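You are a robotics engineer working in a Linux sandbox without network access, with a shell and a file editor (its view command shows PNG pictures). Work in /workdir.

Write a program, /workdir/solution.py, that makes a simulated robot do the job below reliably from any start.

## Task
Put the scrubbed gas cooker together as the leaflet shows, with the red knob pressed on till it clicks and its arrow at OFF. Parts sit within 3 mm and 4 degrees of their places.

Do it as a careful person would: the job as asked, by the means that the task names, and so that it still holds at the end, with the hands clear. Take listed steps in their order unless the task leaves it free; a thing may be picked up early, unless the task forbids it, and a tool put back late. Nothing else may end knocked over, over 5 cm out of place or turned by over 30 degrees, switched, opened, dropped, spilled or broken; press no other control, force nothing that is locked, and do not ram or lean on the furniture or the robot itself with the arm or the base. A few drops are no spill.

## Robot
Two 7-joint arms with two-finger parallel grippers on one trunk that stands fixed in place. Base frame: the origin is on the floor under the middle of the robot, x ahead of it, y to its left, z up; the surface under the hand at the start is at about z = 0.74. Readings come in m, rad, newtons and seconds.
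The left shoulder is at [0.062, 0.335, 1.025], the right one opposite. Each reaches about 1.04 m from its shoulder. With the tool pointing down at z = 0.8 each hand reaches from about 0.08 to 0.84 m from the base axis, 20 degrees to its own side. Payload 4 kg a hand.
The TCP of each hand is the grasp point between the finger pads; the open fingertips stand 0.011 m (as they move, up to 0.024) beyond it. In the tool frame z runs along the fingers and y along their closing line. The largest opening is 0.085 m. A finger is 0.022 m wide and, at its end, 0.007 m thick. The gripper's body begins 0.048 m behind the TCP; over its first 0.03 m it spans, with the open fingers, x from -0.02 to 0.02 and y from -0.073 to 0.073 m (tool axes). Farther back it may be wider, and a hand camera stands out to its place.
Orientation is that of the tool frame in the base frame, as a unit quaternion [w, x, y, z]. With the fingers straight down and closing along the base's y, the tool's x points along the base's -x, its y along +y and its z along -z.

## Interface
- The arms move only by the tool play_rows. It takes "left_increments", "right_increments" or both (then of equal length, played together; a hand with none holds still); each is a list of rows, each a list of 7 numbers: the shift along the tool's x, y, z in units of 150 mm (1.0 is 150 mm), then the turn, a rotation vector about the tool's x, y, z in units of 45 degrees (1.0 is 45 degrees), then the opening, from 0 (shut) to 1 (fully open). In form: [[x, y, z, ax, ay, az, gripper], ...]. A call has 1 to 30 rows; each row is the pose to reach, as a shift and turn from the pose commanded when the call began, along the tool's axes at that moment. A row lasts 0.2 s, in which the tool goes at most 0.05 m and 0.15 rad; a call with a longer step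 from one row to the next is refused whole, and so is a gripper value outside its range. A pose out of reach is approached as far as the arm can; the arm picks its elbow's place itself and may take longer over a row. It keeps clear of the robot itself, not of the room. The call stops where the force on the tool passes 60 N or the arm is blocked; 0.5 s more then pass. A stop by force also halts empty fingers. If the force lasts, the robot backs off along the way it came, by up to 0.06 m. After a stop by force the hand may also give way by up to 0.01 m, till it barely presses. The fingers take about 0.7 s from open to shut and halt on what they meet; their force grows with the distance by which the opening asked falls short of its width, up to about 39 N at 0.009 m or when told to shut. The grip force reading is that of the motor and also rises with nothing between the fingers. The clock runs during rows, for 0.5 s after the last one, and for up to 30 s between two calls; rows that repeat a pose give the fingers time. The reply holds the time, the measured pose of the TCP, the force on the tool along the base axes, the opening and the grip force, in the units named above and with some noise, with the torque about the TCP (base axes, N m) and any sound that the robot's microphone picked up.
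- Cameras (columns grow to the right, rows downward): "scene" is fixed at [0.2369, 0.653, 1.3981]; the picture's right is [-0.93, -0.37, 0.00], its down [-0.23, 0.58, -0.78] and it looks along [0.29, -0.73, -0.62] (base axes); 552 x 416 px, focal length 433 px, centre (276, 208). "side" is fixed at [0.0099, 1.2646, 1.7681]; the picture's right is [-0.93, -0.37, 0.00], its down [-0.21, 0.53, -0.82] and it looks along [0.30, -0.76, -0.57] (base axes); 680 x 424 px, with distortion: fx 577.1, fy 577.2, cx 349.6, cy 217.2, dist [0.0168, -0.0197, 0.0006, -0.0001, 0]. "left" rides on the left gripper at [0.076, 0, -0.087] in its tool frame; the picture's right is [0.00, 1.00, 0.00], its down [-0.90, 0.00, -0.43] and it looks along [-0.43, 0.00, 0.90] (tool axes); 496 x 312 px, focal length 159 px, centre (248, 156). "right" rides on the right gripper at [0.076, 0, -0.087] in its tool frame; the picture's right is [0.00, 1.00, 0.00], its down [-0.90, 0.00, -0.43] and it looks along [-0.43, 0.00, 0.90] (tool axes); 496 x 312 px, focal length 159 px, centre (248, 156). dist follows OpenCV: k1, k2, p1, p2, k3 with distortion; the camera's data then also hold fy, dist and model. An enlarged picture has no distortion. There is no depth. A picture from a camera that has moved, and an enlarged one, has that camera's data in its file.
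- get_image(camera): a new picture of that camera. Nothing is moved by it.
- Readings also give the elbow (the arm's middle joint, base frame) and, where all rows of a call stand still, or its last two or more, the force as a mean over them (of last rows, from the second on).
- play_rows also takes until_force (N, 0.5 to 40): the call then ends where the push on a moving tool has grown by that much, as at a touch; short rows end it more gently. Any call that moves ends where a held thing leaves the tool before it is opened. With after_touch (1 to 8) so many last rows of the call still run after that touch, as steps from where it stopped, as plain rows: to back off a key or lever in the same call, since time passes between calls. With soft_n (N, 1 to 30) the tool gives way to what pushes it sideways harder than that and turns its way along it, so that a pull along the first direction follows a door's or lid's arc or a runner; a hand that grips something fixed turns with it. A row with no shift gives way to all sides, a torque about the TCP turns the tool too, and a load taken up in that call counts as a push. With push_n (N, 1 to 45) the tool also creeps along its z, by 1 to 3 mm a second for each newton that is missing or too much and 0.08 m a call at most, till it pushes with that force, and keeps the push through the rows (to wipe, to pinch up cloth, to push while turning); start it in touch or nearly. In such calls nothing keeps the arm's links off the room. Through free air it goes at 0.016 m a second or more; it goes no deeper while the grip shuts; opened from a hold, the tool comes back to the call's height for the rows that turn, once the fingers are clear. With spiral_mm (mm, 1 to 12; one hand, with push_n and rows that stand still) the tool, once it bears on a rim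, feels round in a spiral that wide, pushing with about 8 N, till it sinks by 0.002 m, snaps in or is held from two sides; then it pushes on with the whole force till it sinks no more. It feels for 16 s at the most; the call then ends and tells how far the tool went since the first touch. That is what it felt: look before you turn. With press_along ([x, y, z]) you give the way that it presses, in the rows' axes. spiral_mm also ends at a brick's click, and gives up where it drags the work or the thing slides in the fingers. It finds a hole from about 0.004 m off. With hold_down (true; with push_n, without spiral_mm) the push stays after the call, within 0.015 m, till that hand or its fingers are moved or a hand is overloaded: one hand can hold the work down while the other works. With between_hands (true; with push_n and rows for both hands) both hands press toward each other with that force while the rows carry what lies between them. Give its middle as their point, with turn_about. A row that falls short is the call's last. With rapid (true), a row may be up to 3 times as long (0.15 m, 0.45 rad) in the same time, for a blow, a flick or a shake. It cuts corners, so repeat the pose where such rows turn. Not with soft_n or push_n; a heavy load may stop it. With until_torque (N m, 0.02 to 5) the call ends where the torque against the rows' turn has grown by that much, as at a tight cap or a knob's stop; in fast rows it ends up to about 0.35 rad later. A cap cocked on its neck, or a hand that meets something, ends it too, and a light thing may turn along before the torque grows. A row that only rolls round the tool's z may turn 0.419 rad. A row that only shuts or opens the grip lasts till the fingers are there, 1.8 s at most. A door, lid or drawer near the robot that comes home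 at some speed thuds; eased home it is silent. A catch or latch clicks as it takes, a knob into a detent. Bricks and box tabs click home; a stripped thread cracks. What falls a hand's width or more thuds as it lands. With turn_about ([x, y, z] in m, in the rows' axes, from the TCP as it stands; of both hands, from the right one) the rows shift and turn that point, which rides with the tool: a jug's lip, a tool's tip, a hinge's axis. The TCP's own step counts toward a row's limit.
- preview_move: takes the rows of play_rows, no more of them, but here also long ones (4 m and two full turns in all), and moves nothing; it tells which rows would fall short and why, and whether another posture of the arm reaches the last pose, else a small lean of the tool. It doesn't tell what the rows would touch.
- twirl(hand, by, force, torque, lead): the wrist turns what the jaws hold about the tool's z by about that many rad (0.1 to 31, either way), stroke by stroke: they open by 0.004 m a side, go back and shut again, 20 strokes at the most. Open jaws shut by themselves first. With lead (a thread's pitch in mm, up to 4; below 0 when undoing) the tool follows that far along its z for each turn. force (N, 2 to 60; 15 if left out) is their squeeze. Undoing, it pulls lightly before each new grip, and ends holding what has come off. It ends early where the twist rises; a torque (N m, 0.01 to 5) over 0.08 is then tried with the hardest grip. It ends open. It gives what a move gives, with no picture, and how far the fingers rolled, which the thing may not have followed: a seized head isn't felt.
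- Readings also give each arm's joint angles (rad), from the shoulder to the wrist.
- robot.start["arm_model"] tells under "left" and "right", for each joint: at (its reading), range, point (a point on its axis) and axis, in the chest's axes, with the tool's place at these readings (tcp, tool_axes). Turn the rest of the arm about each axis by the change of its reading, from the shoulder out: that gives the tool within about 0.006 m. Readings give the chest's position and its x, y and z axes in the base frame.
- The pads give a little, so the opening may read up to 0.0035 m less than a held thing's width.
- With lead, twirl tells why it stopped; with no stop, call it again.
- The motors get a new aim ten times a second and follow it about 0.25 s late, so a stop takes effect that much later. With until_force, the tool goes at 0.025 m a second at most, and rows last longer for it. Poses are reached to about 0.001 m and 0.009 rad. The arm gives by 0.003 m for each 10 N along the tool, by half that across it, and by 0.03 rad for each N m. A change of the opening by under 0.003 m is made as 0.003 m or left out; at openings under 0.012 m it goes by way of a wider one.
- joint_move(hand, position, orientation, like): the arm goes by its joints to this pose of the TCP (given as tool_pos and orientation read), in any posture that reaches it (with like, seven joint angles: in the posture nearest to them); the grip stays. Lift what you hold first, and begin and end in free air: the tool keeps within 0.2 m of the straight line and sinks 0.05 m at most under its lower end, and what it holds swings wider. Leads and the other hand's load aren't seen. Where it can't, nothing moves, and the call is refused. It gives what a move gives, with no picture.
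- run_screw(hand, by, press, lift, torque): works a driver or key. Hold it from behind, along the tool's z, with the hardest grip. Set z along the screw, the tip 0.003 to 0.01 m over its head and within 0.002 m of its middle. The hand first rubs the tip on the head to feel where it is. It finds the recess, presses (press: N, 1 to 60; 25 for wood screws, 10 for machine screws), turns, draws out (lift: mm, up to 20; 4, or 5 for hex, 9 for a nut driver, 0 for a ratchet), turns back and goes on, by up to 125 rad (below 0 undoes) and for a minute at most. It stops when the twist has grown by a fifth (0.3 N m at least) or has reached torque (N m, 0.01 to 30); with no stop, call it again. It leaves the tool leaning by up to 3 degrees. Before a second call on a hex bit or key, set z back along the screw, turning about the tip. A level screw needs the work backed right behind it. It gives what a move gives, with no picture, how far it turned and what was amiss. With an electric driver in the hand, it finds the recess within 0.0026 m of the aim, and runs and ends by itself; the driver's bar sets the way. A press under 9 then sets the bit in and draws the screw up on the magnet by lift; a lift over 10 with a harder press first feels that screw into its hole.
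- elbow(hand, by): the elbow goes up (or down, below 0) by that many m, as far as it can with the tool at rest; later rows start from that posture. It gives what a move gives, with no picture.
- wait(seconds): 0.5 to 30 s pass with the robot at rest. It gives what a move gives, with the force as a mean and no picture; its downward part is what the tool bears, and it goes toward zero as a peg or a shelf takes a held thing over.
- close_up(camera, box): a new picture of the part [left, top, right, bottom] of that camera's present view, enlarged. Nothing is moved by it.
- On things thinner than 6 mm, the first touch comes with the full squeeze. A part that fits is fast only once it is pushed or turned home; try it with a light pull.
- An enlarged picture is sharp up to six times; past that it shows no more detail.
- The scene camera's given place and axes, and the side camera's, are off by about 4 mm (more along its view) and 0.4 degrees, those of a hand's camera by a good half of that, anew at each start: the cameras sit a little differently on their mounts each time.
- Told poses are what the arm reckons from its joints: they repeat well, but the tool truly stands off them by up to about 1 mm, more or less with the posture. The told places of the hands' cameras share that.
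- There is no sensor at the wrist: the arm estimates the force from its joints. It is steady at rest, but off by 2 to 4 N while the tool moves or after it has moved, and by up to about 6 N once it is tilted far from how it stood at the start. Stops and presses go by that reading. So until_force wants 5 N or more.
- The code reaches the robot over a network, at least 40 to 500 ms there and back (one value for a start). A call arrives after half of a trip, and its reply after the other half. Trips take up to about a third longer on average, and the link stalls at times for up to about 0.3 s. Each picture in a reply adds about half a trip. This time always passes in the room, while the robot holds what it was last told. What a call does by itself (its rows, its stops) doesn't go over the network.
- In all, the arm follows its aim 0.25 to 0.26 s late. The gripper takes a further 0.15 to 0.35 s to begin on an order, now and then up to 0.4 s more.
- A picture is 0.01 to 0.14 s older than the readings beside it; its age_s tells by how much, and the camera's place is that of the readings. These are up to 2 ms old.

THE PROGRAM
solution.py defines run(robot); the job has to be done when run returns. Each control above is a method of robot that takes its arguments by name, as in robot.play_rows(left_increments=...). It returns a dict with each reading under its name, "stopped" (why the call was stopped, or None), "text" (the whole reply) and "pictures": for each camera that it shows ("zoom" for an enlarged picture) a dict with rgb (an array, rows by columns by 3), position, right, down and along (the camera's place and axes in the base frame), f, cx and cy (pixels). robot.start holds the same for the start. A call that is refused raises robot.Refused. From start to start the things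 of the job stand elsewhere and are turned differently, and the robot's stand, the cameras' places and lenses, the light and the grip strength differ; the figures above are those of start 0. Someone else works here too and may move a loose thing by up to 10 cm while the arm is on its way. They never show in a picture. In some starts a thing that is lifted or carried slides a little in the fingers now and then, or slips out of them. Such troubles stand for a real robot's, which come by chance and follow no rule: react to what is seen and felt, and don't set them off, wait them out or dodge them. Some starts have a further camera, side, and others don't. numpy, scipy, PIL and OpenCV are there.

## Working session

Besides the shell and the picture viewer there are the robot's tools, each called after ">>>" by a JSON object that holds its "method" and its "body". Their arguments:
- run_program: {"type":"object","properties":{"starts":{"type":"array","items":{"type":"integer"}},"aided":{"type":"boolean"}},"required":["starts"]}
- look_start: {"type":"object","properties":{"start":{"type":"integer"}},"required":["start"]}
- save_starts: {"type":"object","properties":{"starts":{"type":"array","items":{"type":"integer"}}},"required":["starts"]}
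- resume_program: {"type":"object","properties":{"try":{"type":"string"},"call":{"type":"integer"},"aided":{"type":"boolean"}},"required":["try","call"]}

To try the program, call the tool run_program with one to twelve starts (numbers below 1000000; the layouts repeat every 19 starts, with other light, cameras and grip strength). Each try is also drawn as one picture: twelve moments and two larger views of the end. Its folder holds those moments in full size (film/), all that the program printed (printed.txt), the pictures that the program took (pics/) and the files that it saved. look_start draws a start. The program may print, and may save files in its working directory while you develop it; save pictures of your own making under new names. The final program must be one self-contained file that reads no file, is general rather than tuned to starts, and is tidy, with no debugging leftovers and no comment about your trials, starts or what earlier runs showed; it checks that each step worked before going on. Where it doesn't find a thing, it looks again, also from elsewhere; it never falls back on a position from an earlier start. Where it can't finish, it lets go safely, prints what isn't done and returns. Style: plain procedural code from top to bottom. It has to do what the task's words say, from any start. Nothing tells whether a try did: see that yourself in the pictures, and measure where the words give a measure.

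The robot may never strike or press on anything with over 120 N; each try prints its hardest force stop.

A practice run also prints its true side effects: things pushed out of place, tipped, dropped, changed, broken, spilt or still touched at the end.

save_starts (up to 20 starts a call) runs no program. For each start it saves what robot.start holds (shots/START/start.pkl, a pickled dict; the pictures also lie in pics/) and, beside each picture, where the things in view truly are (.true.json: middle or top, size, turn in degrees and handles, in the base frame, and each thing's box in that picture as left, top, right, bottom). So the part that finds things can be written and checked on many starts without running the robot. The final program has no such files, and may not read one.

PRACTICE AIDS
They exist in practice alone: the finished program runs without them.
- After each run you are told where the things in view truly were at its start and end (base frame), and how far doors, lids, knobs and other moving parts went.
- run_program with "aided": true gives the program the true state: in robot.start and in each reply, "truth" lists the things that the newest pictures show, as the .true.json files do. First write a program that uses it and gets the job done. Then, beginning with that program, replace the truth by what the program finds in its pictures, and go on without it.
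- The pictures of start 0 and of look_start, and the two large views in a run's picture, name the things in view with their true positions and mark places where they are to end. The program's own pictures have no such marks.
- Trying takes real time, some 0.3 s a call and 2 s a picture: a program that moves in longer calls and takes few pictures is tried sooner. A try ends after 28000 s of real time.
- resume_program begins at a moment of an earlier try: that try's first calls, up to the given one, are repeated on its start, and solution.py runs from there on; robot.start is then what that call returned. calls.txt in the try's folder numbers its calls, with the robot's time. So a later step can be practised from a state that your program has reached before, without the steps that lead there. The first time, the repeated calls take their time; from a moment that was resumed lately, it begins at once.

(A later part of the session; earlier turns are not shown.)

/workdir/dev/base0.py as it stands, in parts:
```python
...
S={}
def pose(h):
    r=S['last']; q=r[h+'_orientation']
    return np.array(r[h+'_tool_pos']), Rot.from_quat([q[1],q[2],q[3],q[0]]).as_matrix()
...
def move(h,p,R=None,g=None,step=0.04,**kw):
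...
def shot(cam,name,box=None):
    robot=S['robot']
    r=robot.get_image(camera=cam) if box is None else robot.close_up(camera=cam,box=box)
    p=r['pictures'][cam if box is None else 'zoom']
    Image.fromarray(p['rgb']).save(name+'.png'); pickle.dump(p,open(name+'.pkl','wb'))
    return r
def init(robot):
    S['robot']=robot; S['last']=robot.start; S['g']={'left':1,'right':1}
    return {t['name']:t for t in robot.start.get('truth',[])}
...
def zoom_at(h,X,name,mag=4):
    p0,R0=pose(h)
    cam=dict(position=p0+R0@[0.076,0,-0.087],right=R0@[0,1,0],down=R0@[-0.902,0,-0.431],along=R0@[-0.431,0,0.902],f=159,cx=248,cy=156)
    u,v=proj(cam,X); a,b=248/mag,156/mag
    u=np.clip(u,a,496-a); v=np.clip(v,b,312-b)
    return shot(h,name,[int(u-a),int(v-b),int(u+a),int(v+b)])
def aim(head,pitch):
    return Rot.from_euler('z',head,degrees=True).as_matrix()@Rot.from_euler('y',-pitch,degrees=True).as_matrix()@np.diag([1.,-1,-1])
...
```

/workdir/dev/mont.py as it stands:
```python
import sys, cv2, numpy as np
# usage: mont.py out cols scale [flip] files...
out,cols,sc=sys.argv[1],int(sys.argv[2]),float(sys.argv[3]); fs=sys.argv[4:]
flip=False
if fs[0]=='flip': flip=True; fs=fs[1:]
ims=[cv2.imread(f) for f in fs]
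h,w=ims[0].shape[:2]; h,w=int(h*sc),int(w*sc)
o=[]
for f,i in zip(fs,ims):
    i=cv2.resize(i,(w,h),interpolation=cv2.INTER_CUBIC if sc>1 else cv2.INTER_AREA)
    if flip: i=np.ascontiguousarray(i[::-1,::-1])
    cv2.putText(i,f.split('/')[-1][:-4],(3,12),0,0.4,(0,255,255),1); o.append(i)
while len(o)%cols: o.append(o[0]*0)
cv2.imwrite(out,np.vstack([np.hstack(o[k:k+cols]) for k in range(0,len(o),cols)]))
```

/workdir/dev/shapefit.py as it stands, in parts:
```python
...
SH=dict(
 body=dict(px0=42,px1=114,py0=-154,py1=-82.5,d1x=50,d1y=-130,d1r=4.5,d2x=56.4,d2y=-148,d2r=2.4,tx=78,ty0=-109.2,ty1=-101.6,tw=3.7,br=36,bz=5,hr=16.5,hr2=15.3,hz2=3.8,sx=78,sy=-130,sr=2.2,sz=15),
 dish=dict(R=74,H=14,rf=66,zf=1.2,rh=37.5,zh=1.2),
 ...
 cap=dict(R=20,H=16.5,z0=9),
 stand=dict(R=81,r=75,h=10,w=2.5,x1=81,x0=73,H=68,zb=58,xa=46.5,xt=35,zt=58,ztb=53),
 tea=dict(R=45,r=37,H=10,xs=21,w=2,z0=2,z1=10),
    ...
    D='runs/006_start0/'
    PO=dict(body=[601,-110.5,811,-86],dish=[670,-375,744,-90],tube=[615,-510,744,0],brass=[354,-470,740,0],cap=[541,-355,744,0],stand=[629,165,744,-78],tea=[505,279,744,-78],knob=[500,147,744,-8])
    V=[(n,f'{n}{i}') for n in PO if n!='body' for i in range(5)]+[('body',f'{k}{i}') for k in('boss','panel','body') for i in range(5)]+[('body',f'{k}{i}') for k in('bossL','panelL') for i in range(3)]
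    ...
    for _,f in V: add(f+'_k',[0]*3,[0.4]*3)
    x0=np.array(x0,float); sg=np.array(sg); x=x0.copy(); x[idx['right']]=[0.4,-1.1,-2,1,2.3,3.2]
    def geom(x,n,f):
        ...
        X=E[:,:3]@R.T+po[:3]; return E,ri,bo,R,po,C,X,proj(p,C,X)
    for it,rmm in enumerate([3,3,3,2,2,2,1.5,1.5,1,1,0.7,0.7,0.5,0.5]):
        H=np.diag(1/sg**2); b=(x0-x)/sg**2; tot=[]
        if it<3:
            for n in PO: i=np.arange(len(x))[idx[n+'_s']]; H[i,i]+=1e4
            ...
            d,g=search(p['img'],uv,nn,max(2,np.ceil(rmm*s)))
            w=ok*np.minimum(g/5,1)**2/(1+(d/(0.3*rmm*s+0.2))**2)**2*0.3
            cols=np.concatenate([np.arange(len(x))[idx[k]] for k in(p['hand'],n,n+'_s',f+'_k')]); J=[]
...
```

View /workdir/dev/m.png

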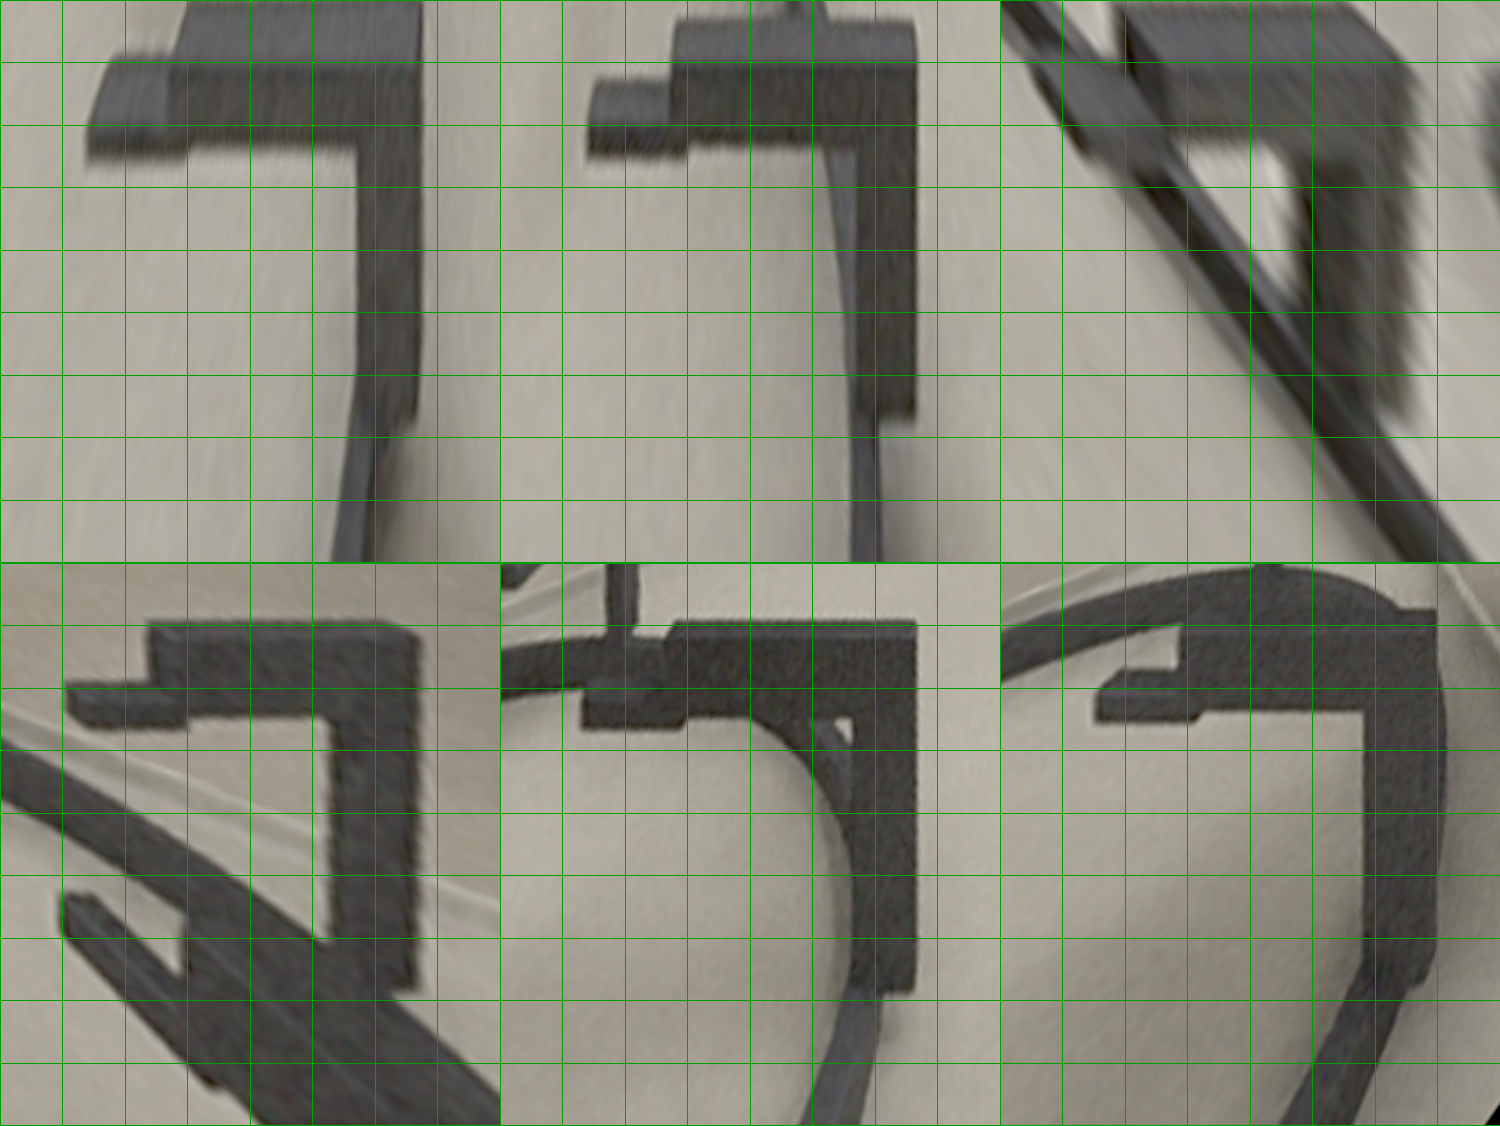

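```bash
cd /workdir; python3 - <<'EOF'
import re
s=open('dev/shapefit.py').read()
s=s.replace("body=dict(px0=42,px1=114,py0=-154,py1=-82.5,d1x=50,d1y=-130,d1r=4.5,d2x=56.4,d2y=-148,d2r=2.4,tx=78,ty0=-109.2,ty1=-101.6,tw=3.7,br=36,bz=5,hr=16.5,hr2=15.3,hz2=3.8,sx=78,sy=-130,sr=2.2,sz=15)","body=dict(px0=43,px1=113,py0=-153,py1=-83,d1x=50.6,d1y=-129.3,d1r=4.35,d2x=56.9,d2y=-146.8,d2r=2.25,tx=78,ty0=-109.4,ty1=-101.6,tw=3.77,br=36,bz=5,hr=16.8,hr2=15.6,hz2=3.8,sx=78,sy=-130,sr=2.1,sz=11.7)")
s=s.replace("stand=dict(R=81,r=75,h=10,w=2.5,x1=81,x0=73,H=68,zb=58,xa=46.5,xt=35,zt=58,ztb=53)","stand=dict(R=81,r=76,h=12,w=2.4,x1=87,x0=77,H=68,zb=56,xa=47,xt=34,zt=58,ztb=53.5)")
s=s.replace("body=[601,-110.5,811,-86]","body=[599.3,-110.4,813,-85.6]").replace("x[idx['right']]=[0.4,-1.1,-2,1,2.3,3.2]","x[idx['right']]=[0.68,-1.5,0.27,0.57,3.24,0.07]; x[idx['left']]=[-0.33,0.09,-1.6,0.71,3.26,1.53]")
s=s.replace("[3,3,3,2,2,2,1.5,1.5,1,1,0.7,0.7,0.5,0.5]","[2,2,1.5,1.5,1,1,1,1,1,0.7,0.7,0.7,0.5,0.5]")
open('dev/shapefit.py','w').write(s)
EOF
python3 dev/shapefit.py | tail -12; python3 dev/mont.py dev/m.png 3 0.55 dev/o/{boss0,boss1,boss3,boss4,bossL1,body2,stand0,stand3,knob1}.png
```

```text
13 0.26
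left [-0.08 -0.11 -1.51  0.56  3.06  1.19]
right [ 0.74 -1.44  0.46  0.45  3.38 -0.42]
body [ 598.17 -110.09  812.73  -85.6 ] {'px0': 42.67, 'px1': 112.75, 'py0': -151.9, 'py1': -81.83, 'd1x': 50.32, 'd1y': -128.19, 'd1r': 4.34, 'd2x': 56.6, 'd2y': -145.69, 'd2r': 2.25, 'tx': 77.8, 'ty0': -108.23, 'ty1': -100.51, 'tw': 3.77, 'br': 36.31, 'bz': 5.43, 'hr': 17.0, 'hr2': 15.53, 'hz2': 4.26, 'sx': 77.71, 'sy': -128.97, 'sr': 2.1, 'sz': 11.71}
dish [ 670.61 -374.63  743.96  -90.  ] {'R': 74.12, 'H': 13.99, 'rf': 66.26, 'zf': 0.97, 'rh': 37.22, 'zh': 0.28}
tube [ 615.42 -509.84  743.93   -0.  ] {'R': 27.98, 'H': 56.11, 'zb': 36.77, 'r1': 21.72, 'r2': 20.72, 'z2': 55.73, 'zf': 49.96, 'rd': 11.91, 'Ht': 56.83}
brass [ 354.26 -469.83  740.17   -0.  ] {'R': 28.92, 'z1': 15.88, 'z0': 5.94, 'rt': 25.5, 'H': 19.07, 'r1': 11.69, 'r2': 10.78, 'z2': 17.79}
cap [ 541.54 -354.84  743.49    0.  ] {'R': 19.84, 'H': 16.26, 'z0': 10.42}
stand [629.45 164.6  744.18 -78.45] {'R': 80.76, 'r': 76.1, 'h': 11.4, 'w': 2.19, 'x1': 86.7, 'x0': 77.13, 'H': 68.04, 'zb': 55.23, 'xa': 46.93, 'xt': 33.37, 'zt': 58.01, 'ztb': 53.4}
tea [506.01 277.97 744.3  -78.41] {'R': 45.17, 'r': 38.08, 'H': 9.8, 'xs': 20.34, 'w': 1.8, 'z0': 2.48, 'z1': 9.88}
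knob [500.58 146.   744.47  -8.31] {'R': 18.03, 'h': 12.02, 'H': 25.98, 'w': 4.55, 'l0': -16.84, 'l1': 17.25, 'ta': 16.2, 'tb': 2.87, 'tw': 3.81}
[0.35422727 0.37958206 0.1401427 ] [0.99421855 1.11404399 0.42388821]
```

View /workdir/dev/m.png

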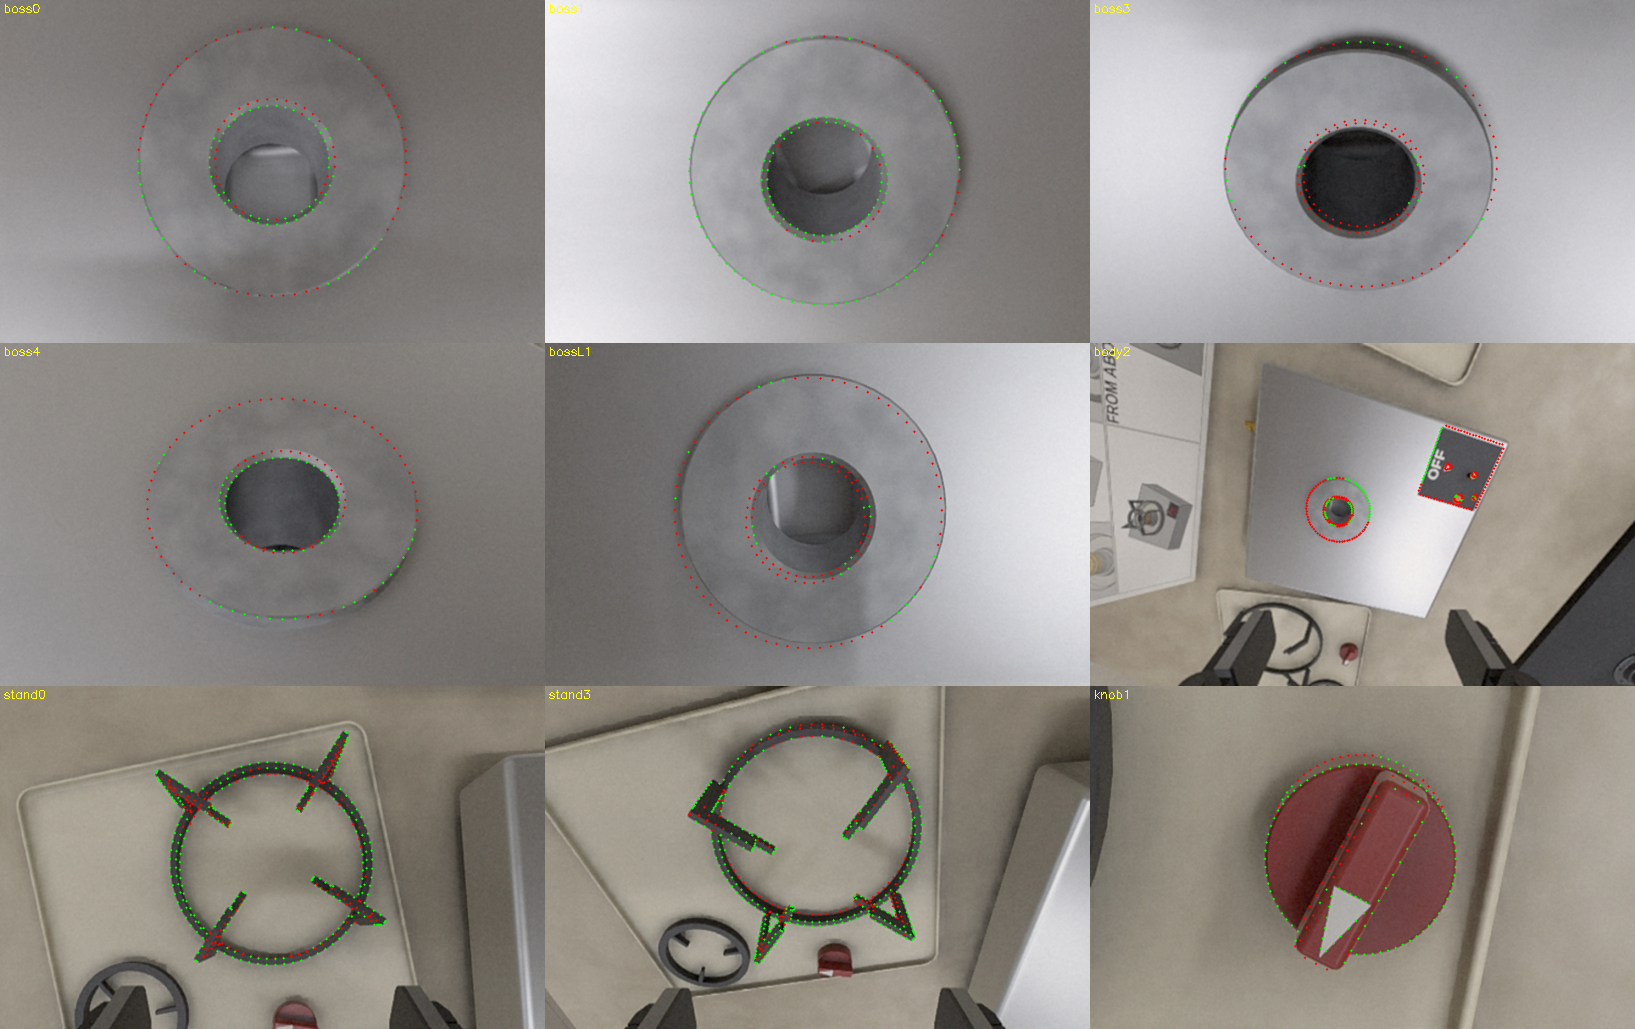

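```bash
cd /workdir; sed -i 's/br=36,bz=5,hr=16.8,hr2=15.6,hz2=3.8/br=36,bz=7.5,hr=16.8,hr2=15.6,hz2=6.3/; s/\[2,2,1.5,1.5,1,1,1,1,1,0.7,0.7,0.7,0.5,0.5\]/[2.5,2.5,2.5,2.5,2.5,2,2,2,1.5,1.5,1,1,1,0.7,0.7,0.7,0.5,0.5]/; s/if it<3:/if it<1:/; s/w=ok\*np.minimum(g\/5,1)\*\*2/w=ok*np.minimum(g\/(2 if n=="body" else 5),1)**2/' dev/shapefit.py; python3 dev/shapefit.py | tail -12|cut -c1-420; python3 dev/mont.py dev/m.png 3 0.45 dev/o/{boss0,boss1,boss3,boss4,bossL1,body2}.png
```

```text
17 0.25
left [-0.4  -0.11 -1.61  0.52  3.52  1.57]
right [ 0.79 -1.63  0.43  0.04  2.98 -0.13]
body [ 597.36 -110.25  813.06  -85.6 ] {'px0': 42.34, 'px1': 112.3, 'py0': -150.94, 'py1': -80.99, 'd1x': 49.98, 'd1y': -127.28, 'd1r': 4.34, 'd2x': 56.25, 'd2y': -144.75, 'd2r': 2.25, 'tx': 77.41, 'ty0': -107.38, 'ty1': -99.63, 'tw': 3.75, 'br': 35.6, 'bz': 6.95, 'hr': 16.85, 'hr2': 15.62, 'hz2': 4.58, 'sx': 77.33, 'sy': -128.05, 'sr': 2.1, 'sz': 11.68}
dish [ 670.66 -374.59  743.95  -90.  ] {'R': 74.12, 'H': 13.99, 'rf': 66.26, 'zf': 0.97, 'rh': 37.23, 'zh': 0.25}
tube [ 615.49 -509.83  743.91   -0.  ] {'R': 27.98, 'H': 56.11, 'zb': 36.79, 'r1': 21.72, 'r2': 20.73, 'z2': 55.71, 'zf': 49.95, 'rd': 11.91, 'Ht': 56.82}
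brass [ 354.31 -469.8   740.16   -0.  ] {'R': 28.93, 'z1': 15.85, 'z0': 5.92, 'rt': 25.5, 'H': 19.05, 'r1': 11.69, 'r2': 11.68, 'z2': 19.1}
cap [ 541.61 -354.82  743.48    0.  ] {'R': 19.84, 'H': 16.26, 'z0': 10.41}
stand [629.48 164.72 744.19 -78.46] {'R': 80.79, 'r': 76.13, 'h': 11.4, 'w': 2.19, 'x1': 86.72, 'x0': 77.14, 'H': 68.04, 'zb': 55.24, 'xa': 46.94, 'xt': 33.38, 'zt': 58.06, 'ztb': 53.4}
tea [506.05 278.12 744.32 -78.44] {'R': 45.18, 'r': 38.1, 'H': 9.81, 'xs': 20.35, 'w': 1.8, 'z0': 2.47, 'z1': 9.88}
knob [500.62 146.13 744.49  -8.32] {'R': 18.03, 'h': 12.02, 'H': 25.99, 'w': 4.55, 'l0': -16.85, 'l1': 17.27, 'ta': 16.2, 'tb': 2.87, 'tw': 3.81}
[0.41009904 0.50060829 0.15557292] [1.06471481 1.31806428 0.41457577]
```

View /workdir/dev/m.png

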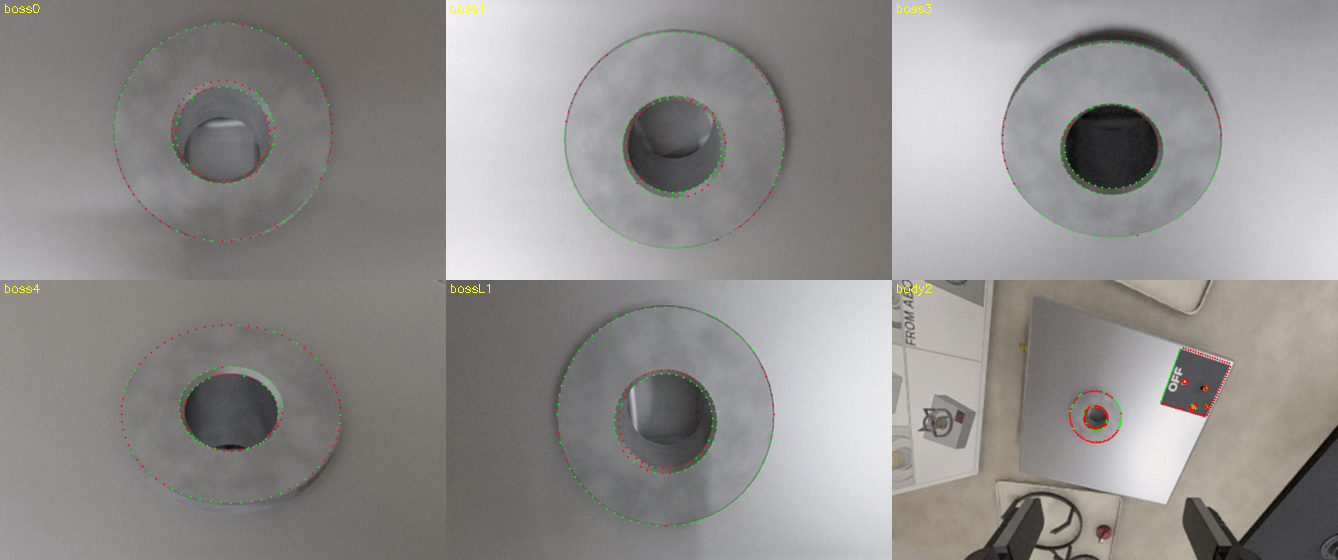

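```bash
cd /workdir; cat dev/base0.py > solution.py; cat >> solution.py <<'EOF'
def T4(R,p):
    T=np.eye(4); T[:3,:3]=R; T[:3,3]=p; return T
def Rz(a): return Rot.from_euler('z',a,degrees=True).as_matrix()
def Rx(a): return Rot.from_euler('x',a,degrees=True).as_matrix()
def ext(w): return 0.024-0.057+np.sqrt(0.057**2-(w/2-0.006)**2)
def fine(h,p,R,g=None):
    r=move(h,p,R,g); r=move(h,p,R,g); return r
def rep(tag,h,r,name=None):
    t=[(t['centre'],t['yaw'],t['tilt'],t['foot_top_z']) for t in r.get('truth',[]) if t['name']==name]
    extra=[l for l in r['text'].split('\n') if not l.startswith(('time','left_','right_','chest','left joints','right joints'))]
    print(tag,r['time'],r[h+'_tool_pos'],r[h+'_wrist_force'],r[h+'_width'],r[h+'_finger_force'],r['stopped'],t,extra)
def job(h,name,P0,P1,G,op,back=None,rise=0.89,push=None):
    robot=S['robot']
    A=P0@G; B=P1@G; up=np.array([0,0,1.]); 
    back=up if back is None else -A[:3,2]
    move(h,np.r_[pose(h)[0][:2],0.95],None,op)
    move(h,np.r_[A[:2,3]+back[:2]*0.05,0.93],A[:3,:3],op); fine(h,A[:3,3]+0.03*back,A[:3,:3])
    r=move(h,A[:3,3],A[:3,:3],step=0.01); rep('at',h,r,name); print('   err',((pose(h)[0]-A[:3,3])*1000).round(1))
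    r=move(h,A[:3,3],A[:3,:3],0); rep('shut',h,r,name)
    dz=rise-P0[2,3]
    r=move(h,A[:3,3]+dz*up,A[:3,:3],step=0.02); rep('lift',h,r,name)
    r=move(h,B[:3,3]+(rise-P1[2,3])*up,B[:3,:3],step=0.025); rep('over',h,r,name)
    shot(h,name.split()[-1]+name[0]+'_held')
    hov={'mixing tube':0.045,'black pot stand':0.022}.get(name,0.018)
    r=fine(h,B[:3,3]+hov*up,B[:3,:3]); rep('hover',h,r,name); print('   err',((pose(h)[0]-B[:3,3])*1000).round(1))
    r=move(h,B[:3,3]-0.004*up,B[:3,:3],step=0.002,until_force=8); rep('down',h,r,name); print('   err',((pose(h)[0]-B[:3,3])*1000).round(1))
    r=robot.wait(seconds=0.5); S['last']=r; rep('wait',h,r,name)
    if push:
        R=pose(h)[1]
        r=robot.play_rows(**{h+'_increments':[[0]*6+[0]]*10},push_n=push,spiral_mm=3,press_along=list(R.T@-up)); S['last']=r; rep('push',h,r,name);print('   err',((pose(h)[0]-B[:3,3])*1000).round(1))
    r=robot.play_rows(**{h+'_increments':[[0]*6+[op]]}); S['last']=r; S['g'][h]=op; rep('open',h,r,name)
    back=up if name!='drip dish' else -B[:3,2]
    move(h,pose(h)[0]+0.03*back,step=0.01)
    r=move(h,pose(h)[0]+0.06*up); rep('done',h,r,name)
    r=zoom_at(h,P1[:3,3]+[0,0,0.02],name.split()[-1]+name[0]+'_done',2); print([t for t in r['truth'] if t['name']==name])
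def run(robot):
    T=init(robot)
    for h,y in(('left',1),('right',-1)):
        move(h,[0.45,0.3*y,1.05],aim(-90,0)); r=move(h,[0.45,0.35*y,1.0],aim(0,25))
    move('right',[0.42,-0.3,0.9],aim(0,0))
    for g in (1,0.7,0.45,0.15,0):
        r=move('right',[0.42,-0.3,0.9],aim(0,0),g); r=robot.wait(seconds=1); print(g,r['right_width']); shot('right',f'grip{int(g*100)}',[164,140,332,246])
    for k in range(6):
        r=robot.play_rows(right_increments=[[0.0003/0.15*(1 if k<4 else -1),0,0,0,0,0,0]]); print(r['time'],r['right_tool_pos'],r['right_orientation']); S['last']=r
    Bd=T4(Rz(-85.6),[0.5972,-0.1103,0.8125])
    def seat(z,x=0,y=0): return Bd@T4(np.eye(3),[x,y,z])
    def G(head,pitch,tip,w,roll=0):
        R=aim(head,pitch)@Rx(roll); return T4(R,np.array(tip)-R[:,2]*ext(w))
    R=aim(0,27)@Rz(90)
    g=T4(R,np.array([-0.0702,0,0.0072])-R[:,2]*0.024)
    job('right','drip dish',T4(Rz(0),[0.6706,-0.3746,0.744]),T4(Rz(20),seat(0)[:3,3]),g,0.014/0.085,back=1,rise=0.85)
    job('right','mixing tube',T4(Rz(-10),[0.6155,-0.5098,0.744]),T4(Rz(20),seat(-0.0295)[:3,3]),G(0,20,[0,0,0.043],0.056),0.85,rise=0.85)
    job('right','brass flame ring',T4(Rz(-10),[0.3543,-0.4698,0.74]),T4(Rz(20),seat(0.0215)[:3,3]),G(0,5,[0,0,0.005],0.058),0.85,rise=0.87)
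    job('right','burner cap',T4(Rz(0),[0.5416,-0.3548,0.744]),T4(Rz(20),seat(0.0305)[:3,3]),G(0,10,[0,0,0.0125],0.04),0.65,rise=0.88)
    move('right',[0.45,-0.4,1.0],aim(0,20))
    job('left','black pot stand',T4(Rz(-78.45),[0.6295,0.1647,0.744]),seat(0),T4(Rz(45),[0,0,0])@G(0,20,[-0.064,0,0.048],0.005),0.3,rise=0.875)
    job('left','tea pan ring',T4(Rz(-78.45),[0.506,0.278,0.744]),seat(0.058),T4(Rz(90),[0,0,0])@G(0,15,[0,0.0415,0.004],0.007),0.25,rise=0.9)
    job('left','red flame knob',T4(Rz(-8.3),[0.5006,0.146,0.744]),seat(0.001,0.0773,-0.128),G(90,15,[0,0,0.016],0.009),0.3,rise=0.85,push=25)
EOF
```

```text
(no output)
```

>>> {"method": "run_program", "body": {"starts": [0], "aided": true}}

```text
start 0: the program ran to its end; ended at 242 s after 147 calls; force stops 0; side effects: none; picture: runs/007_start0/film.png
truly, at the start (base frame, m): small cooker body middle [0.58, -0.112, 0.782], turned -86.0 degrees; drip dish middle [0.67, -0.375, 0.751], turned -90.0 degrees; mixing tube middle [0.615, -0.51, 0.772], turned -90.0 degrees; brass flame ring middle [0.354, -0.47, 0.749], turned -149.0 degrees; burner cap middle [0.541, -0.355, 0.752], turned -90.0 degrees; black pot stand middle [0.629, 0.165, 0.778], turned -78.0 degrees; tea pan ring middle [0.505, 0.279, 0.749], turned -78.0 degrees; red flame knob middle [0.5, 0.147, 0.757], turned -8.0 degrees; right cooker tray middle [0.635, -0.425, 0.745], turned -90.0 degrees; left cooker tray middle [0.592, 0.207, 0.745], turned -78.0 degrees
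truly, at the end (base frame, m): small cooker body middle [0.58, -0.112, 0.782], turned -86.0 degrees; drip dish middle [0.596, -0.11, 0.819], turned -69.0 degrees; mixing tube middle [0.596, -0.112, 0.81], turned -60.0 degrees; brass flame ring middle [0.595, -0.112, 0.842], turned -119.0 degrees; burner cap middle [0.553, -0.355, 0.752], turned -87.0 degrees; black pot stand middle [0.597, -0.109, 0.846], turned -86.0 degrees; tea pan ring middle [0.587, -0.109, 0.881], turned -96.0 degrees; red flame knob middle [0.474, -0.197, 0.825], turned -86.0 degrees; right cooker tray middle [0.635, -0.425, 0.745], turned -90.0 degrees; small gas cooker leaflet middle [0.879, -0.118, 0.873], turned -90.0 degrees
.4] 0.0206 0.0 None [([0.588, -0.11, 0.881], -96.0, 10, [0.868, 0.895])] []
done 210.7 [0.5873, -0.0695, 0.9995] [0.2, -2.3, -0.7] 0.0206 0.1 None [([0.588, -0.11, 0.881], -96.0, 10, [0.868, 0.895])] []
[{'name': 'tea pan ring', 'centre': [0.588, -0.11, 0.881], 'size': [0.09, 0.09, 0.01], 'yaw': -96.0, 'tilt': 10, 'foot_top_z': [0.868, 0.895]}]
at 219.5 [0.4996, 0.1402, 0.783] [-0.6, -0.6, 0.9] 0.0259 0.0 None [([0.504, 0.141, 0.757], -8.0, 0, [0.744, 0.77])] []
   err [-0.1  0.3 -0.2]
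shut 221.0 [0.5005, 0.139, 0.7839] [-0.7, -1.4, 1.9] 0.0101 38.6 None [([0.501, 0.141, 0.757], -9.0, 0, [0.744, 0.77])] []
lift 223.0 [0.4993, 0.1402, 0.8886] [-0.9, -0.5, -1.8] 0.0101 39.3 None [([0.499, 0.142, 0.862], -8.0, 1, [0.849, 0.875])] []
over 226.8 [0.471, -0.1974, 0.8888] [0.0, -0.7, -0.1] 0.0101 38.9 None [([0.473, -0.197, 0.862], -85.0, 1, [0.849, 0.875])] []
hover 229.4 [0.4698, -0.1967, 0.8689] [1.0, -1.3, -0.7] 0.0101 38.7 None [([0.472, -0.196, 0.842], -85.0, 1, [0.829, 0.855])] []
   err [ 0.5  1.  16.2]
down 231.6 [0.4703, -0.1976, 0.8634] [1.4, -2.0, -0.7] 0.0101 38.7 stopped in row 7 (left hand): the force on the tool changed by as much as was asked; the commanded pose now lies on the row's line, as far along as the tool got [([0.472, -0.197, 0.836], -86.0, 0, [0.823, 0.85])] ["stopped in row 7 (left hand): the force on the tool changed by as much as was asked; the commanded pose now lies on the row's line, as far along as the tool got"]
   err [ 1.   0.1 10.7]
wait 232.9 [0.4698, -0.1978, 0.8637] [3.2, -0.6, -0.9] 0.0101 38.6 None [([0.472, -0.197, 0.837], -86.0, 1, [0.823, 0.85])] []
push 237.7 [0.4723, -0.1976, 0.8525] [2.7, -0.6, 1.9] 0.0101 38.5 stopped in row 10 (left hand): it sank and bears again, or is held from two sides; the commanded pose is now the measured one [([0.474, -0.197, 0.825], -86.0, 0, [0.812, 0.839])] ['the left tool went since the first touch: [0.0023, 0.0005, -0.011]', 'heard: snap', 'stopped in row 10 (left hand): it sank and bears again, or is held from two sides; the commanded pose is now the measured one']
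   err [ 3.   0.1 -0.2]
open 239.1 [0.4723, -0.1976, 0.8524] [1.1, -0.9, 0.6] 0.0259 0.1 None [([0.474, -0.197, 0.825], -86.0, 0, [0.812, 0.838])] []
done 241.9 [0.4731, -0.1975, 0.9425] [1.2, 0.5, 0.3] 0.0259 0.0 None [([0.474, -0.197, 0.825], -86.0, 0, [0.812, 0.838])] []
[{'name': 'red flame knob', 'centre': [0.474, -0.197, 0.825], 'size': [0.036, 0.035, 0.026], 'yaw': -86.0, 'tilt': 0, 'foot_top_z': [0.812, 0.838]}]
```

```bash
cd /workdir; cut -c1-210 runs/007_start0/printed.txt | head -112; cd runs/007_start0; python3 ../../dev/mont.py ../../dev/m.png 4 0.9 grip{100,70,45,0}.png {dishd,tubem,ringb,standb,ringt,knobr}_held.png {ringb,ringt}_done.png
```

```text
1 0.0851
0.7 0.0592
0.45 0.0381
0.15 0.0133
0 0.0
34.8 [0.42, -0.3001, 0.9001] [0.002, 1.0, -0.002, -0.002]
35.8 [0.42, -0.3001, 0.9001] [0.002, 1.0, -0.002, -0.002]
36.7 [0.421, -0.2997, 0.899] [0.002, 1.0, -0.002, -0.002]
37.7 [0.4209, -0.2996, 0.8992] [0.002, 1.0, -0.002, -0.002]
38.7 [0.4209, -0.2997, 0.8991] [0.002, 1.0, -0.002, -0.002]
39.7 [0.4209, -0.2997, 0.8991] [0.002, 1.0, -0.002, -0.002]
at 48.8 [0.5883, -0.3742, 0.7714] [-1.2, -0.3, 1.7] 0.014 0.1 None [([0.67, -0.375, 0.751], -90.0, 0, [0.744, 0.758])] []
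   err [-1.2  0.4 -1.2]
shut 50.3 [0.5898, -0.3748, 0.7737] [-0.3, 0.5, 2.4] 0.0046 35.4 None [([0.67, -0.373, 0.751], -88.0, 0, [0.744, 0.759])] []
lift 52.3 [0.5898, -0.3736, 0.8779] [-0.8, 1.0, 0.2] 0.0046 35.9 None [([0.669, -0.372, 0.853], -88.0, 2, [0.844, 0.863])] []
over 55.1 [0.5199, -0.1375, 0.8782] [0.2, 1.3, -0.2] 0.0046 35.8 None [([0.593, -0.109, 0.854], -68.0, 1, [0.844, 0.864])] []
hover 57.8 [0.521, -0.138, 0.8589] [-0.7, 1.2, -0.1] 0.0046 36.3 None [([0.595, -0.109, 0.835], -68.0, 2, [0.825, 0.844])] []
   err [ 0.   0.  17.8]
down 61.1 [0.521, -0.1379, 0.8417] [-2.1, 0.7, 2.2] 0.0046 36.0 stopped in row 11 (right hand): the force on the tool changed by as much as was asked; the commanded pose now lies on the row's line, as far along
   err [0.  0.1 0.6]
wait 62.4 [0.521, -0.1379, 0.8417] [-1.4, 1.1, 1.7] 0.0046 35.4 None [([0.595, -0.109, 0.819], -69.0, 0, [0.812, 0.827])] []
open 63.8 [0.5208, -0.1377, 0.8412] [0.7, 1.1, 0.3] 0.014 0.1 None [([0.595, -0.11, 0.819], -69.0, 0, [0.812, 0.826])] []
done 66.4 [0.5086, -0.1418, 0.9289] [-0.8, -0.2, 1.3] 0.014 0.1 None [([0.595, -0.11, 0.819], -69.0, 0, [0.812, 0.826])] []
[{'name': 'drip dish', 'centre': [0.595, -0.11, 0.819], 'size': [0.148, 0.148, 0.014], 'yaw': -69.0, 'tilt': 0, 'foot_top_z': [0.812, 0.826]}]
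at 75.5 [0.6085, -0.5093, 0.8049] [-0.1, 1.0, 0.0] 0.0728 0.1 None [([0.615, -0.51, 0.772], -90.0, 0, [0.744, 0.801])] []
   err [-0.4 -0.7 -0.5]
shut 77.5 [0.609, -0.5083, 0.8055] [-1.5, 1.5, 0.7] 0.0553 38.4 None [([0.616, -0.509, 0.773], -90.0, 0, [0.744, 0.801])] []
lift 79.5 [0.6084, -0.5086, 0.912] [-1.6, 1.1, -1.3] 0.0553 38.3 None [([0.615, -0.509, 0.879], -90.0, 0, [0.85, 0.908])] []
over 83.5 [0.5902, -0.1122, 0.9098] [-0.9, 1.2, 0.6] 0.0553 38.3 None [([0.596, -0.11, 0.877], -60.0, 0, [0.848, 0.905])] []
hover 86.3 [0.5913, -0.1127, 0.8887] [-0.3, 0.9, 0.0] 0.0553 38.4 None [([0.597, -0.11, 0.855], -60.0, 0, [0.827, 0.884])] []
   err [ 0.4 -0.1 44.3]
down 92.1 [0.5904, -0.1126, 0.8436] [-1.9, -1.2, 6.0] 0.0553 38.1 None [([0.596, -0.11, 0.811], -60.0, 0, [0.782, 0.839])] []
   err [-0.5 -0.  -0.8]
wait 93.4 [0.5904, -0.1126, 0.8436] [-1.8, -1.2, 6.1] 0.0553 38.8 None [([0.596, -0.11, 0.811], -60.0, 0, [0.782, 0.839])] []
open 95.4 [0.5904, -0.1125, 0.8436] [-1.2, 1.8, 1.8] 0.0728 0.1 None [([0.596, -0.11, 0.81], -60.0, 0, [0.782, 0.839])] []
done 98.4 [0.5904, -0.1118, 0.9307] [-0.1, 1.5, 1.1] 0.0728 0.1 None [([0.596, -0.11, 0.81], -60.0, 0, [0.782, 0.839])] []
[{'name': 'mixing tube', 'centre': [0.596, -0.11, 0.81], 'size': [0.056, 0.056, 0.057], 'yaw': -60.0, 'tilt': 0, 'foot_top_z': [0.782, 0.839]}]
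at 107.2 [0.3517, -0.4696, 0.7645] [-1.4, 0.4, 1.1] 0.0728 0.0 None [([0.354, -0.47, 0.749], -149.0, 0, [0.74, 0.759])] []
   err [-1.  -0.1  0.4]
shut 109.1 [0.3531, -0.4694, 0.7638] [-0.6, 1.5, 1.2] 0.0577 37.9 None [([0.355, -0.469, 0.75], -149.0, 0, [0.74, 0.759])] []
lift 111.3 [0.3528, -0.4703, 0.8943] [-1.1, 1.8, -1.3] 0.0577 37.8 None [([0.354, -0.47, 0.88], -149.0, 0, [0.87, 0.89])] []
over 115.8 [0.5942, -0.1093, 0.8941] [-1.0, 0.8, -2.0] 0.0577 38.2 None [([0.595, -0.109, 0.88], -119.0, 1, [0.87, 0.89])] []
hover 118.3 [0.5948, -0.1106, 0.8763] [-0.3, 0.5, -2.6] 0.0577 38.1 None [([0.595, -0.11, 0.863], -119.0, 0, [0.853, 0.872])] []
   err [-0.8  0.3 18.2]
down 121.6 [0.5962, -0.1113, 0.8562] [-2.5, 0.0, 2.9] 0.0577 38.3 None [([0.597, -0.111, 0.842], -119.0, 0, [0.833, 0.852])] []
   err [ 0.6 -0.4 -1.9]
wait 122.9 [0.5963, -0.1113, 0.8562] [-2.5, -0.1, 3.1] 0.0577 38.7 None [([0.597, -0.111, 0.842], -119.0, 0, [0.833, 0.852])] []
open 124.8 [0.5963, -0.1113, 0.8563] [-1.3, 0.7, 0.5] 0.0724 0.1 None [([0.597, -0.111, 0.842], -119.0, 0, [0.833, 0.852])] []
done 127.5 [0.5953, -0.111, 0.9443] [-0.9, 0.1, 0.1] 0.0724 0.1 None [([0.597, -0.111, 0.842], -119.0, 0, [0.833, 0.852])] []
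[{'name': 'brass flame ring', 'centre': [0.597, -0.111, 0.842], 'size': [0.058, 0.058, 0.019], 'yaw': -119.0, 'tilt': 0, 'foot_top_z': [0.833, 0.852]}]
at 135.8 [0.5376, -0.3545, 0.7787] [-0.2, 0.8, 0.7] 0.0553 0.1 None [([0.541, -0.355, 0.752], -90.0, 0, [0.744, 0.761])] []
   err [-0.1  0.3  0.3]
shut 137.8 [0.5397, -0.3557, 0.7842] [-1.4, 0.9, 10.0] 0.0 29.0 None [([0.552, -0.355, 0.754], -87.0, 10, [0.742, 0.766])] []
lift 138.9 [0.538, -0.3554, 0.821] [-0.2, -0.6, 0.4] 0.0 28.4 stopped in row 3 (right hand): the held thing left the tool; the commanded pose is now the measured one [([0.553, -0.355, 0.752], -87.0, 0, [0.744, 
over 141.9 [0.5931, -0.1115, 0.9138] [0.5, 1.3, 0.2] 0.0 28.7 None [([0.553, -0.355, 0.752], -87.0, 0, [0.744, 0.761])] []
hover 144.5 [0.5933, -0.1115, 0.8951] [-0.2, 1.4, 0.4] 0.0 28.5 None [([0.553, -0.355, 0.752], -87.0, 0, [0.744, 0.761])] []
   err [-0.3  0.1 17.7]
down 147.5 [0.5944, -0.112, 0.875] [0.4, 0.7, 0.7] 0.0 28.6 None [([0.553, -0.355, 0.752], -87.0, 0, [0.744, 0.761])] []
   err [ 0.8 -0.4 -2.4]
wait 148.8 [0.5941, -0.1119, 0.875] [0.7, 0.9, 1.3] 0.0 28.9 None [([0.553, -0.355, 0.752], -87.0, 0, [0.744, 0.761])] []
open 150.6 [0.5939, -0.112, 0.8735] [-0.9, 0.7, 1.0] 0.0553 0.2 None [([0.553, -0.355, 0.752], -87.0, 0, [0.744, 0.761])] []
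done 153.4 [0.5936, -0.112, 0.9636] [-0.7, 0.8, -0.5] 0.0549 0.1 None [([0.553, -0.355, 0.752], -87.0, 0, [0.744, 0.761])] []
[{'name': 'burner cap', 'centre': [0.553, -0.355, 0.752], 'size': [0.04, 0.04, 0.017], 'yaw': -87.0, 'tilt': 0, 'foot_top_z': [0.744, 0.761]}]
at 164.1 [0.5697, 0.2034, 0.8151] [-0.6, -1.6, -0.3] 0.0259 0.1 None [([0.629, 0.165, 0.778], -78.0, 0, [0.744, 0.812])] []
   err [ 0.4 -1.1  0.6]
shut 165.6 [0.5693, 0.2046, 0.8149] [0.0, -1.5, 1.2] 0.0049 36.9 None [([0.629, 0.165, 0.778], -79.0, 0, [0.744, 0.812])] []
lift 167.8 [0.5686, 0.2049, 0.9452] [-0.2, -2.1, -3.5] 0.0049 37.3 None [([0.628, 0.166, 0.908], -78.0, 0, [0.873, 0.943])] []
over 170.8 [0.5428, -0.0633, 0.9466] [1.9, -1.7, -3.5] 0.0049 37.1 None [([0.598, -0.11, 0.911], -86.0, 1, [0.875, 0.947])] []
hover 173.4 [0.5423, -0.063, 0.9047] [0.2, -1.7, -4.4] 0.0049 36.8 None [([0.597, -0.109, 0.868], -86.0, 0, [0.834, 0.902])] []
   err [-0.1  0.3 21.7]
down 176.9 [0.5426, -0.0634, 0.8828] [0.1, -2.8, 2.8] 0.0049 37.3 None [([0.598, -0.11, 0.847], -86.0, 1, [0.812, 0.882])] []
   err [ 0.2 -0.1 -0.2]
wait 178.2 [0.5426, -0.0634, 0.8828] [0.2, -2.9, 2.5] 0.0049 36.7 None [([0.598, -0.11, 0.847], -86.0, 1, [0.812, 0.882])] []
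open 180.4 [0.5423, -0.0631, 0.8829] [1.2, -2.4, -0.8] 0.0259 0.0 None [([0.597, -0.109, 0.846], -86.0, 0, [0.812, 0.88])] []
done 183.2 [0.5428, -0.0634, 0.9697] [1.2, -1.3, -0.9] 0.0259 0.1 None [([0.597, -0.109, 0.846], -86.0, 0, [0.812, 0.88])] []
[{'name': 'black pot stand', 'centre': [0.597, -0.109, 0.846], 'size': [0.162, 0.162, 0.068], 'yaw': -86.0, 'tilt': 0, 'foot_top_z': [0.812, 0.88]}]
at 192.4 [0.4913, 0.3182, 0.777] [-4.0, 1.0, 13.3] 0.0213 1.5 None [([0.505, 0.279, 0.749], -78.0, 0, [0.744, 0.754])] []
   err [-0.3  0.8  5.9]
shut 193.9 [0.4944, 0.3203, 0.777] [-2.1, 4.1, 24.8] 0.0063 38.7 None [([0.501, 0.28, 0.749], -89.0, 0, [0.744, 0.754])] []
lift 196.3 [0.4893, 0.315, 0.9156] [-0.2, -1.3, -2.3] 0.0063 38.6 None [([0.495, 0.275, 0.888], -89.0, 1, [0.882, 0.893])] []
over 200.3 [0.5871, -0.0698, 0.9268] [-0.5, -0.3, -2.6] 0.0063 38.0 None [([0.588, -0.11, 0.898], -97.0, 1, [0.893, 0.904])] []
hover 202.9 [0.5877, -0.0694, 0.9155] [0.3, -2.2, -1.4] 0.0063 38.4 None [([0.589, -0.11, 0.887], -97.0, 1, [0.882, 0.892])] []
   err [-0.1 -0.  17.9]
down 205.2 [0.588, -0.0695, 0.9094] [2.0, -0.6, 1.1] 0.0063 37.9 stopped in row 8 (left hand): the force on the tool changed by as much as was asked; the commanded pose now lies on the row's line, as far along 
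   err [ 0.2 -0.1 11.8]
wait 206.5 [0.587, -0.069, 0.9095] [1.7, -1.0, 1.7] 0.0063 38.1 None [([0.588, -0.11, 0.881], -96.0, 10, [0.868, 0.895])] []
open 207.9 [0.5869, -0.0695, 0.9091] [1.2, -1.4, 0.4] 0.0206 0.0 None [([0.588, -0.11, 0.881], -96.0, 10, [0.868, 0.895])] []
done 210.7 [0.5873, -0.0695, 0.9995] [0.2, -2.3, -0.7] 0.0206 0.1 None [([0.588, -0.11, 0.881], -96.0, 10, [0.868, 0.895])] []
[{'name': 'tea pan ring', 'centre': [0.588, -0.11, 0.881], 'size': [0.09, 0.09, 0.01], 'yaw': -96.0, 'tilt': 10, 'foot_top_z': [0.868, 0.895]}]
at 219.5 [0.4996, 0.1402, 0.783] [-0.6, -0.6, 0.9] 0.0259 0.0 None [([0.504, 0.141, 0.757], -8.0, 0, [0.744, 0.77])] []
   err [-0.1  0.3 -0.2]
shut 221.0 [0.5005, 0.139, 0.7839] [-0.7, -1.4, 1.9] 0.0101 38.6 None [([0.501, 0.141, 0.757], -9.0, 0, [0.744, 0.77])] []
lift 223.0 [0.4993, 0.1402, 0.8886] [-0.9, -0.5, -1.8] 0.0101 39.3 None [([0.499, 0.142, 0.862], -8.0, 1, [0.849, 0.875])] []
over 226.8 [0.471, -0.1974, 0.8888] [0.0, -0.7, -0.1] 0.0101 38.9 None [([0.473, -0.197, 0.862], -85.0, 1, [0.849, 0.875])] []
hover 229.4 [0.4698, -0.1967, 0.8689] [1.0, -1.3, -0.7] 0.0101 38.7 None [([0.472, -0.196, 0.842], -85.0, 1, [0.829, 0.855])] []
   err [ 0.5  1.  16.2]
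down 231.6 [0.4703, -0.1976, 0.8634] [1.4, -2.0, -0.7] 0.0101 38.7 stopped in row 7 (left hand): the force on the tool changed by as much as was asked; the commanded pose now lies on the row's line, as far alon
   err [ 1.   0.1 10.7]
wait 232.9 [0.4698, -0.1978, 0.8637] [3.2, -0.6, -0.9] 0.0101 38.6 None [([0.472, -0.197, 0.837], -86.0, 1, [0.823, 0.85])] []
push 237.7 [0.4723, -0.1976, 0.8525] [2.7, -0.6, 1.9] 0.0101 38.5 stopped in row 10 (left hand): it sank and bears again, or is held from two sides; the commanded pose is now the measured one [([0.474, -0.197, 
   err [ 3.   0.1 -0.2]
open 239.1 [0.4723, -0.1976, 0.8524] [1.1, -0.9, 0.6] 0.0259 0.1 None [([0.474, -0.197, 0.825], -86.0, 0, [0.812, 0.838])] []
done 241.9 [0.4731, -0.1975, 0.9425] [1.2, 0.5, 0.3] 0.0259 0.0 None [([0.474, -0.197, 0.825], -86.0, 0, [0.812, 0.838])] []
[{'name': 'red flame knob', 'centre': [0.474, -0.197, 0.825], 'size': [0.036, 0.035, 0.026], 'yaw': -86.0, 'tilt': 0, 'foot_top_z': [0.812, 0.838]}]
```

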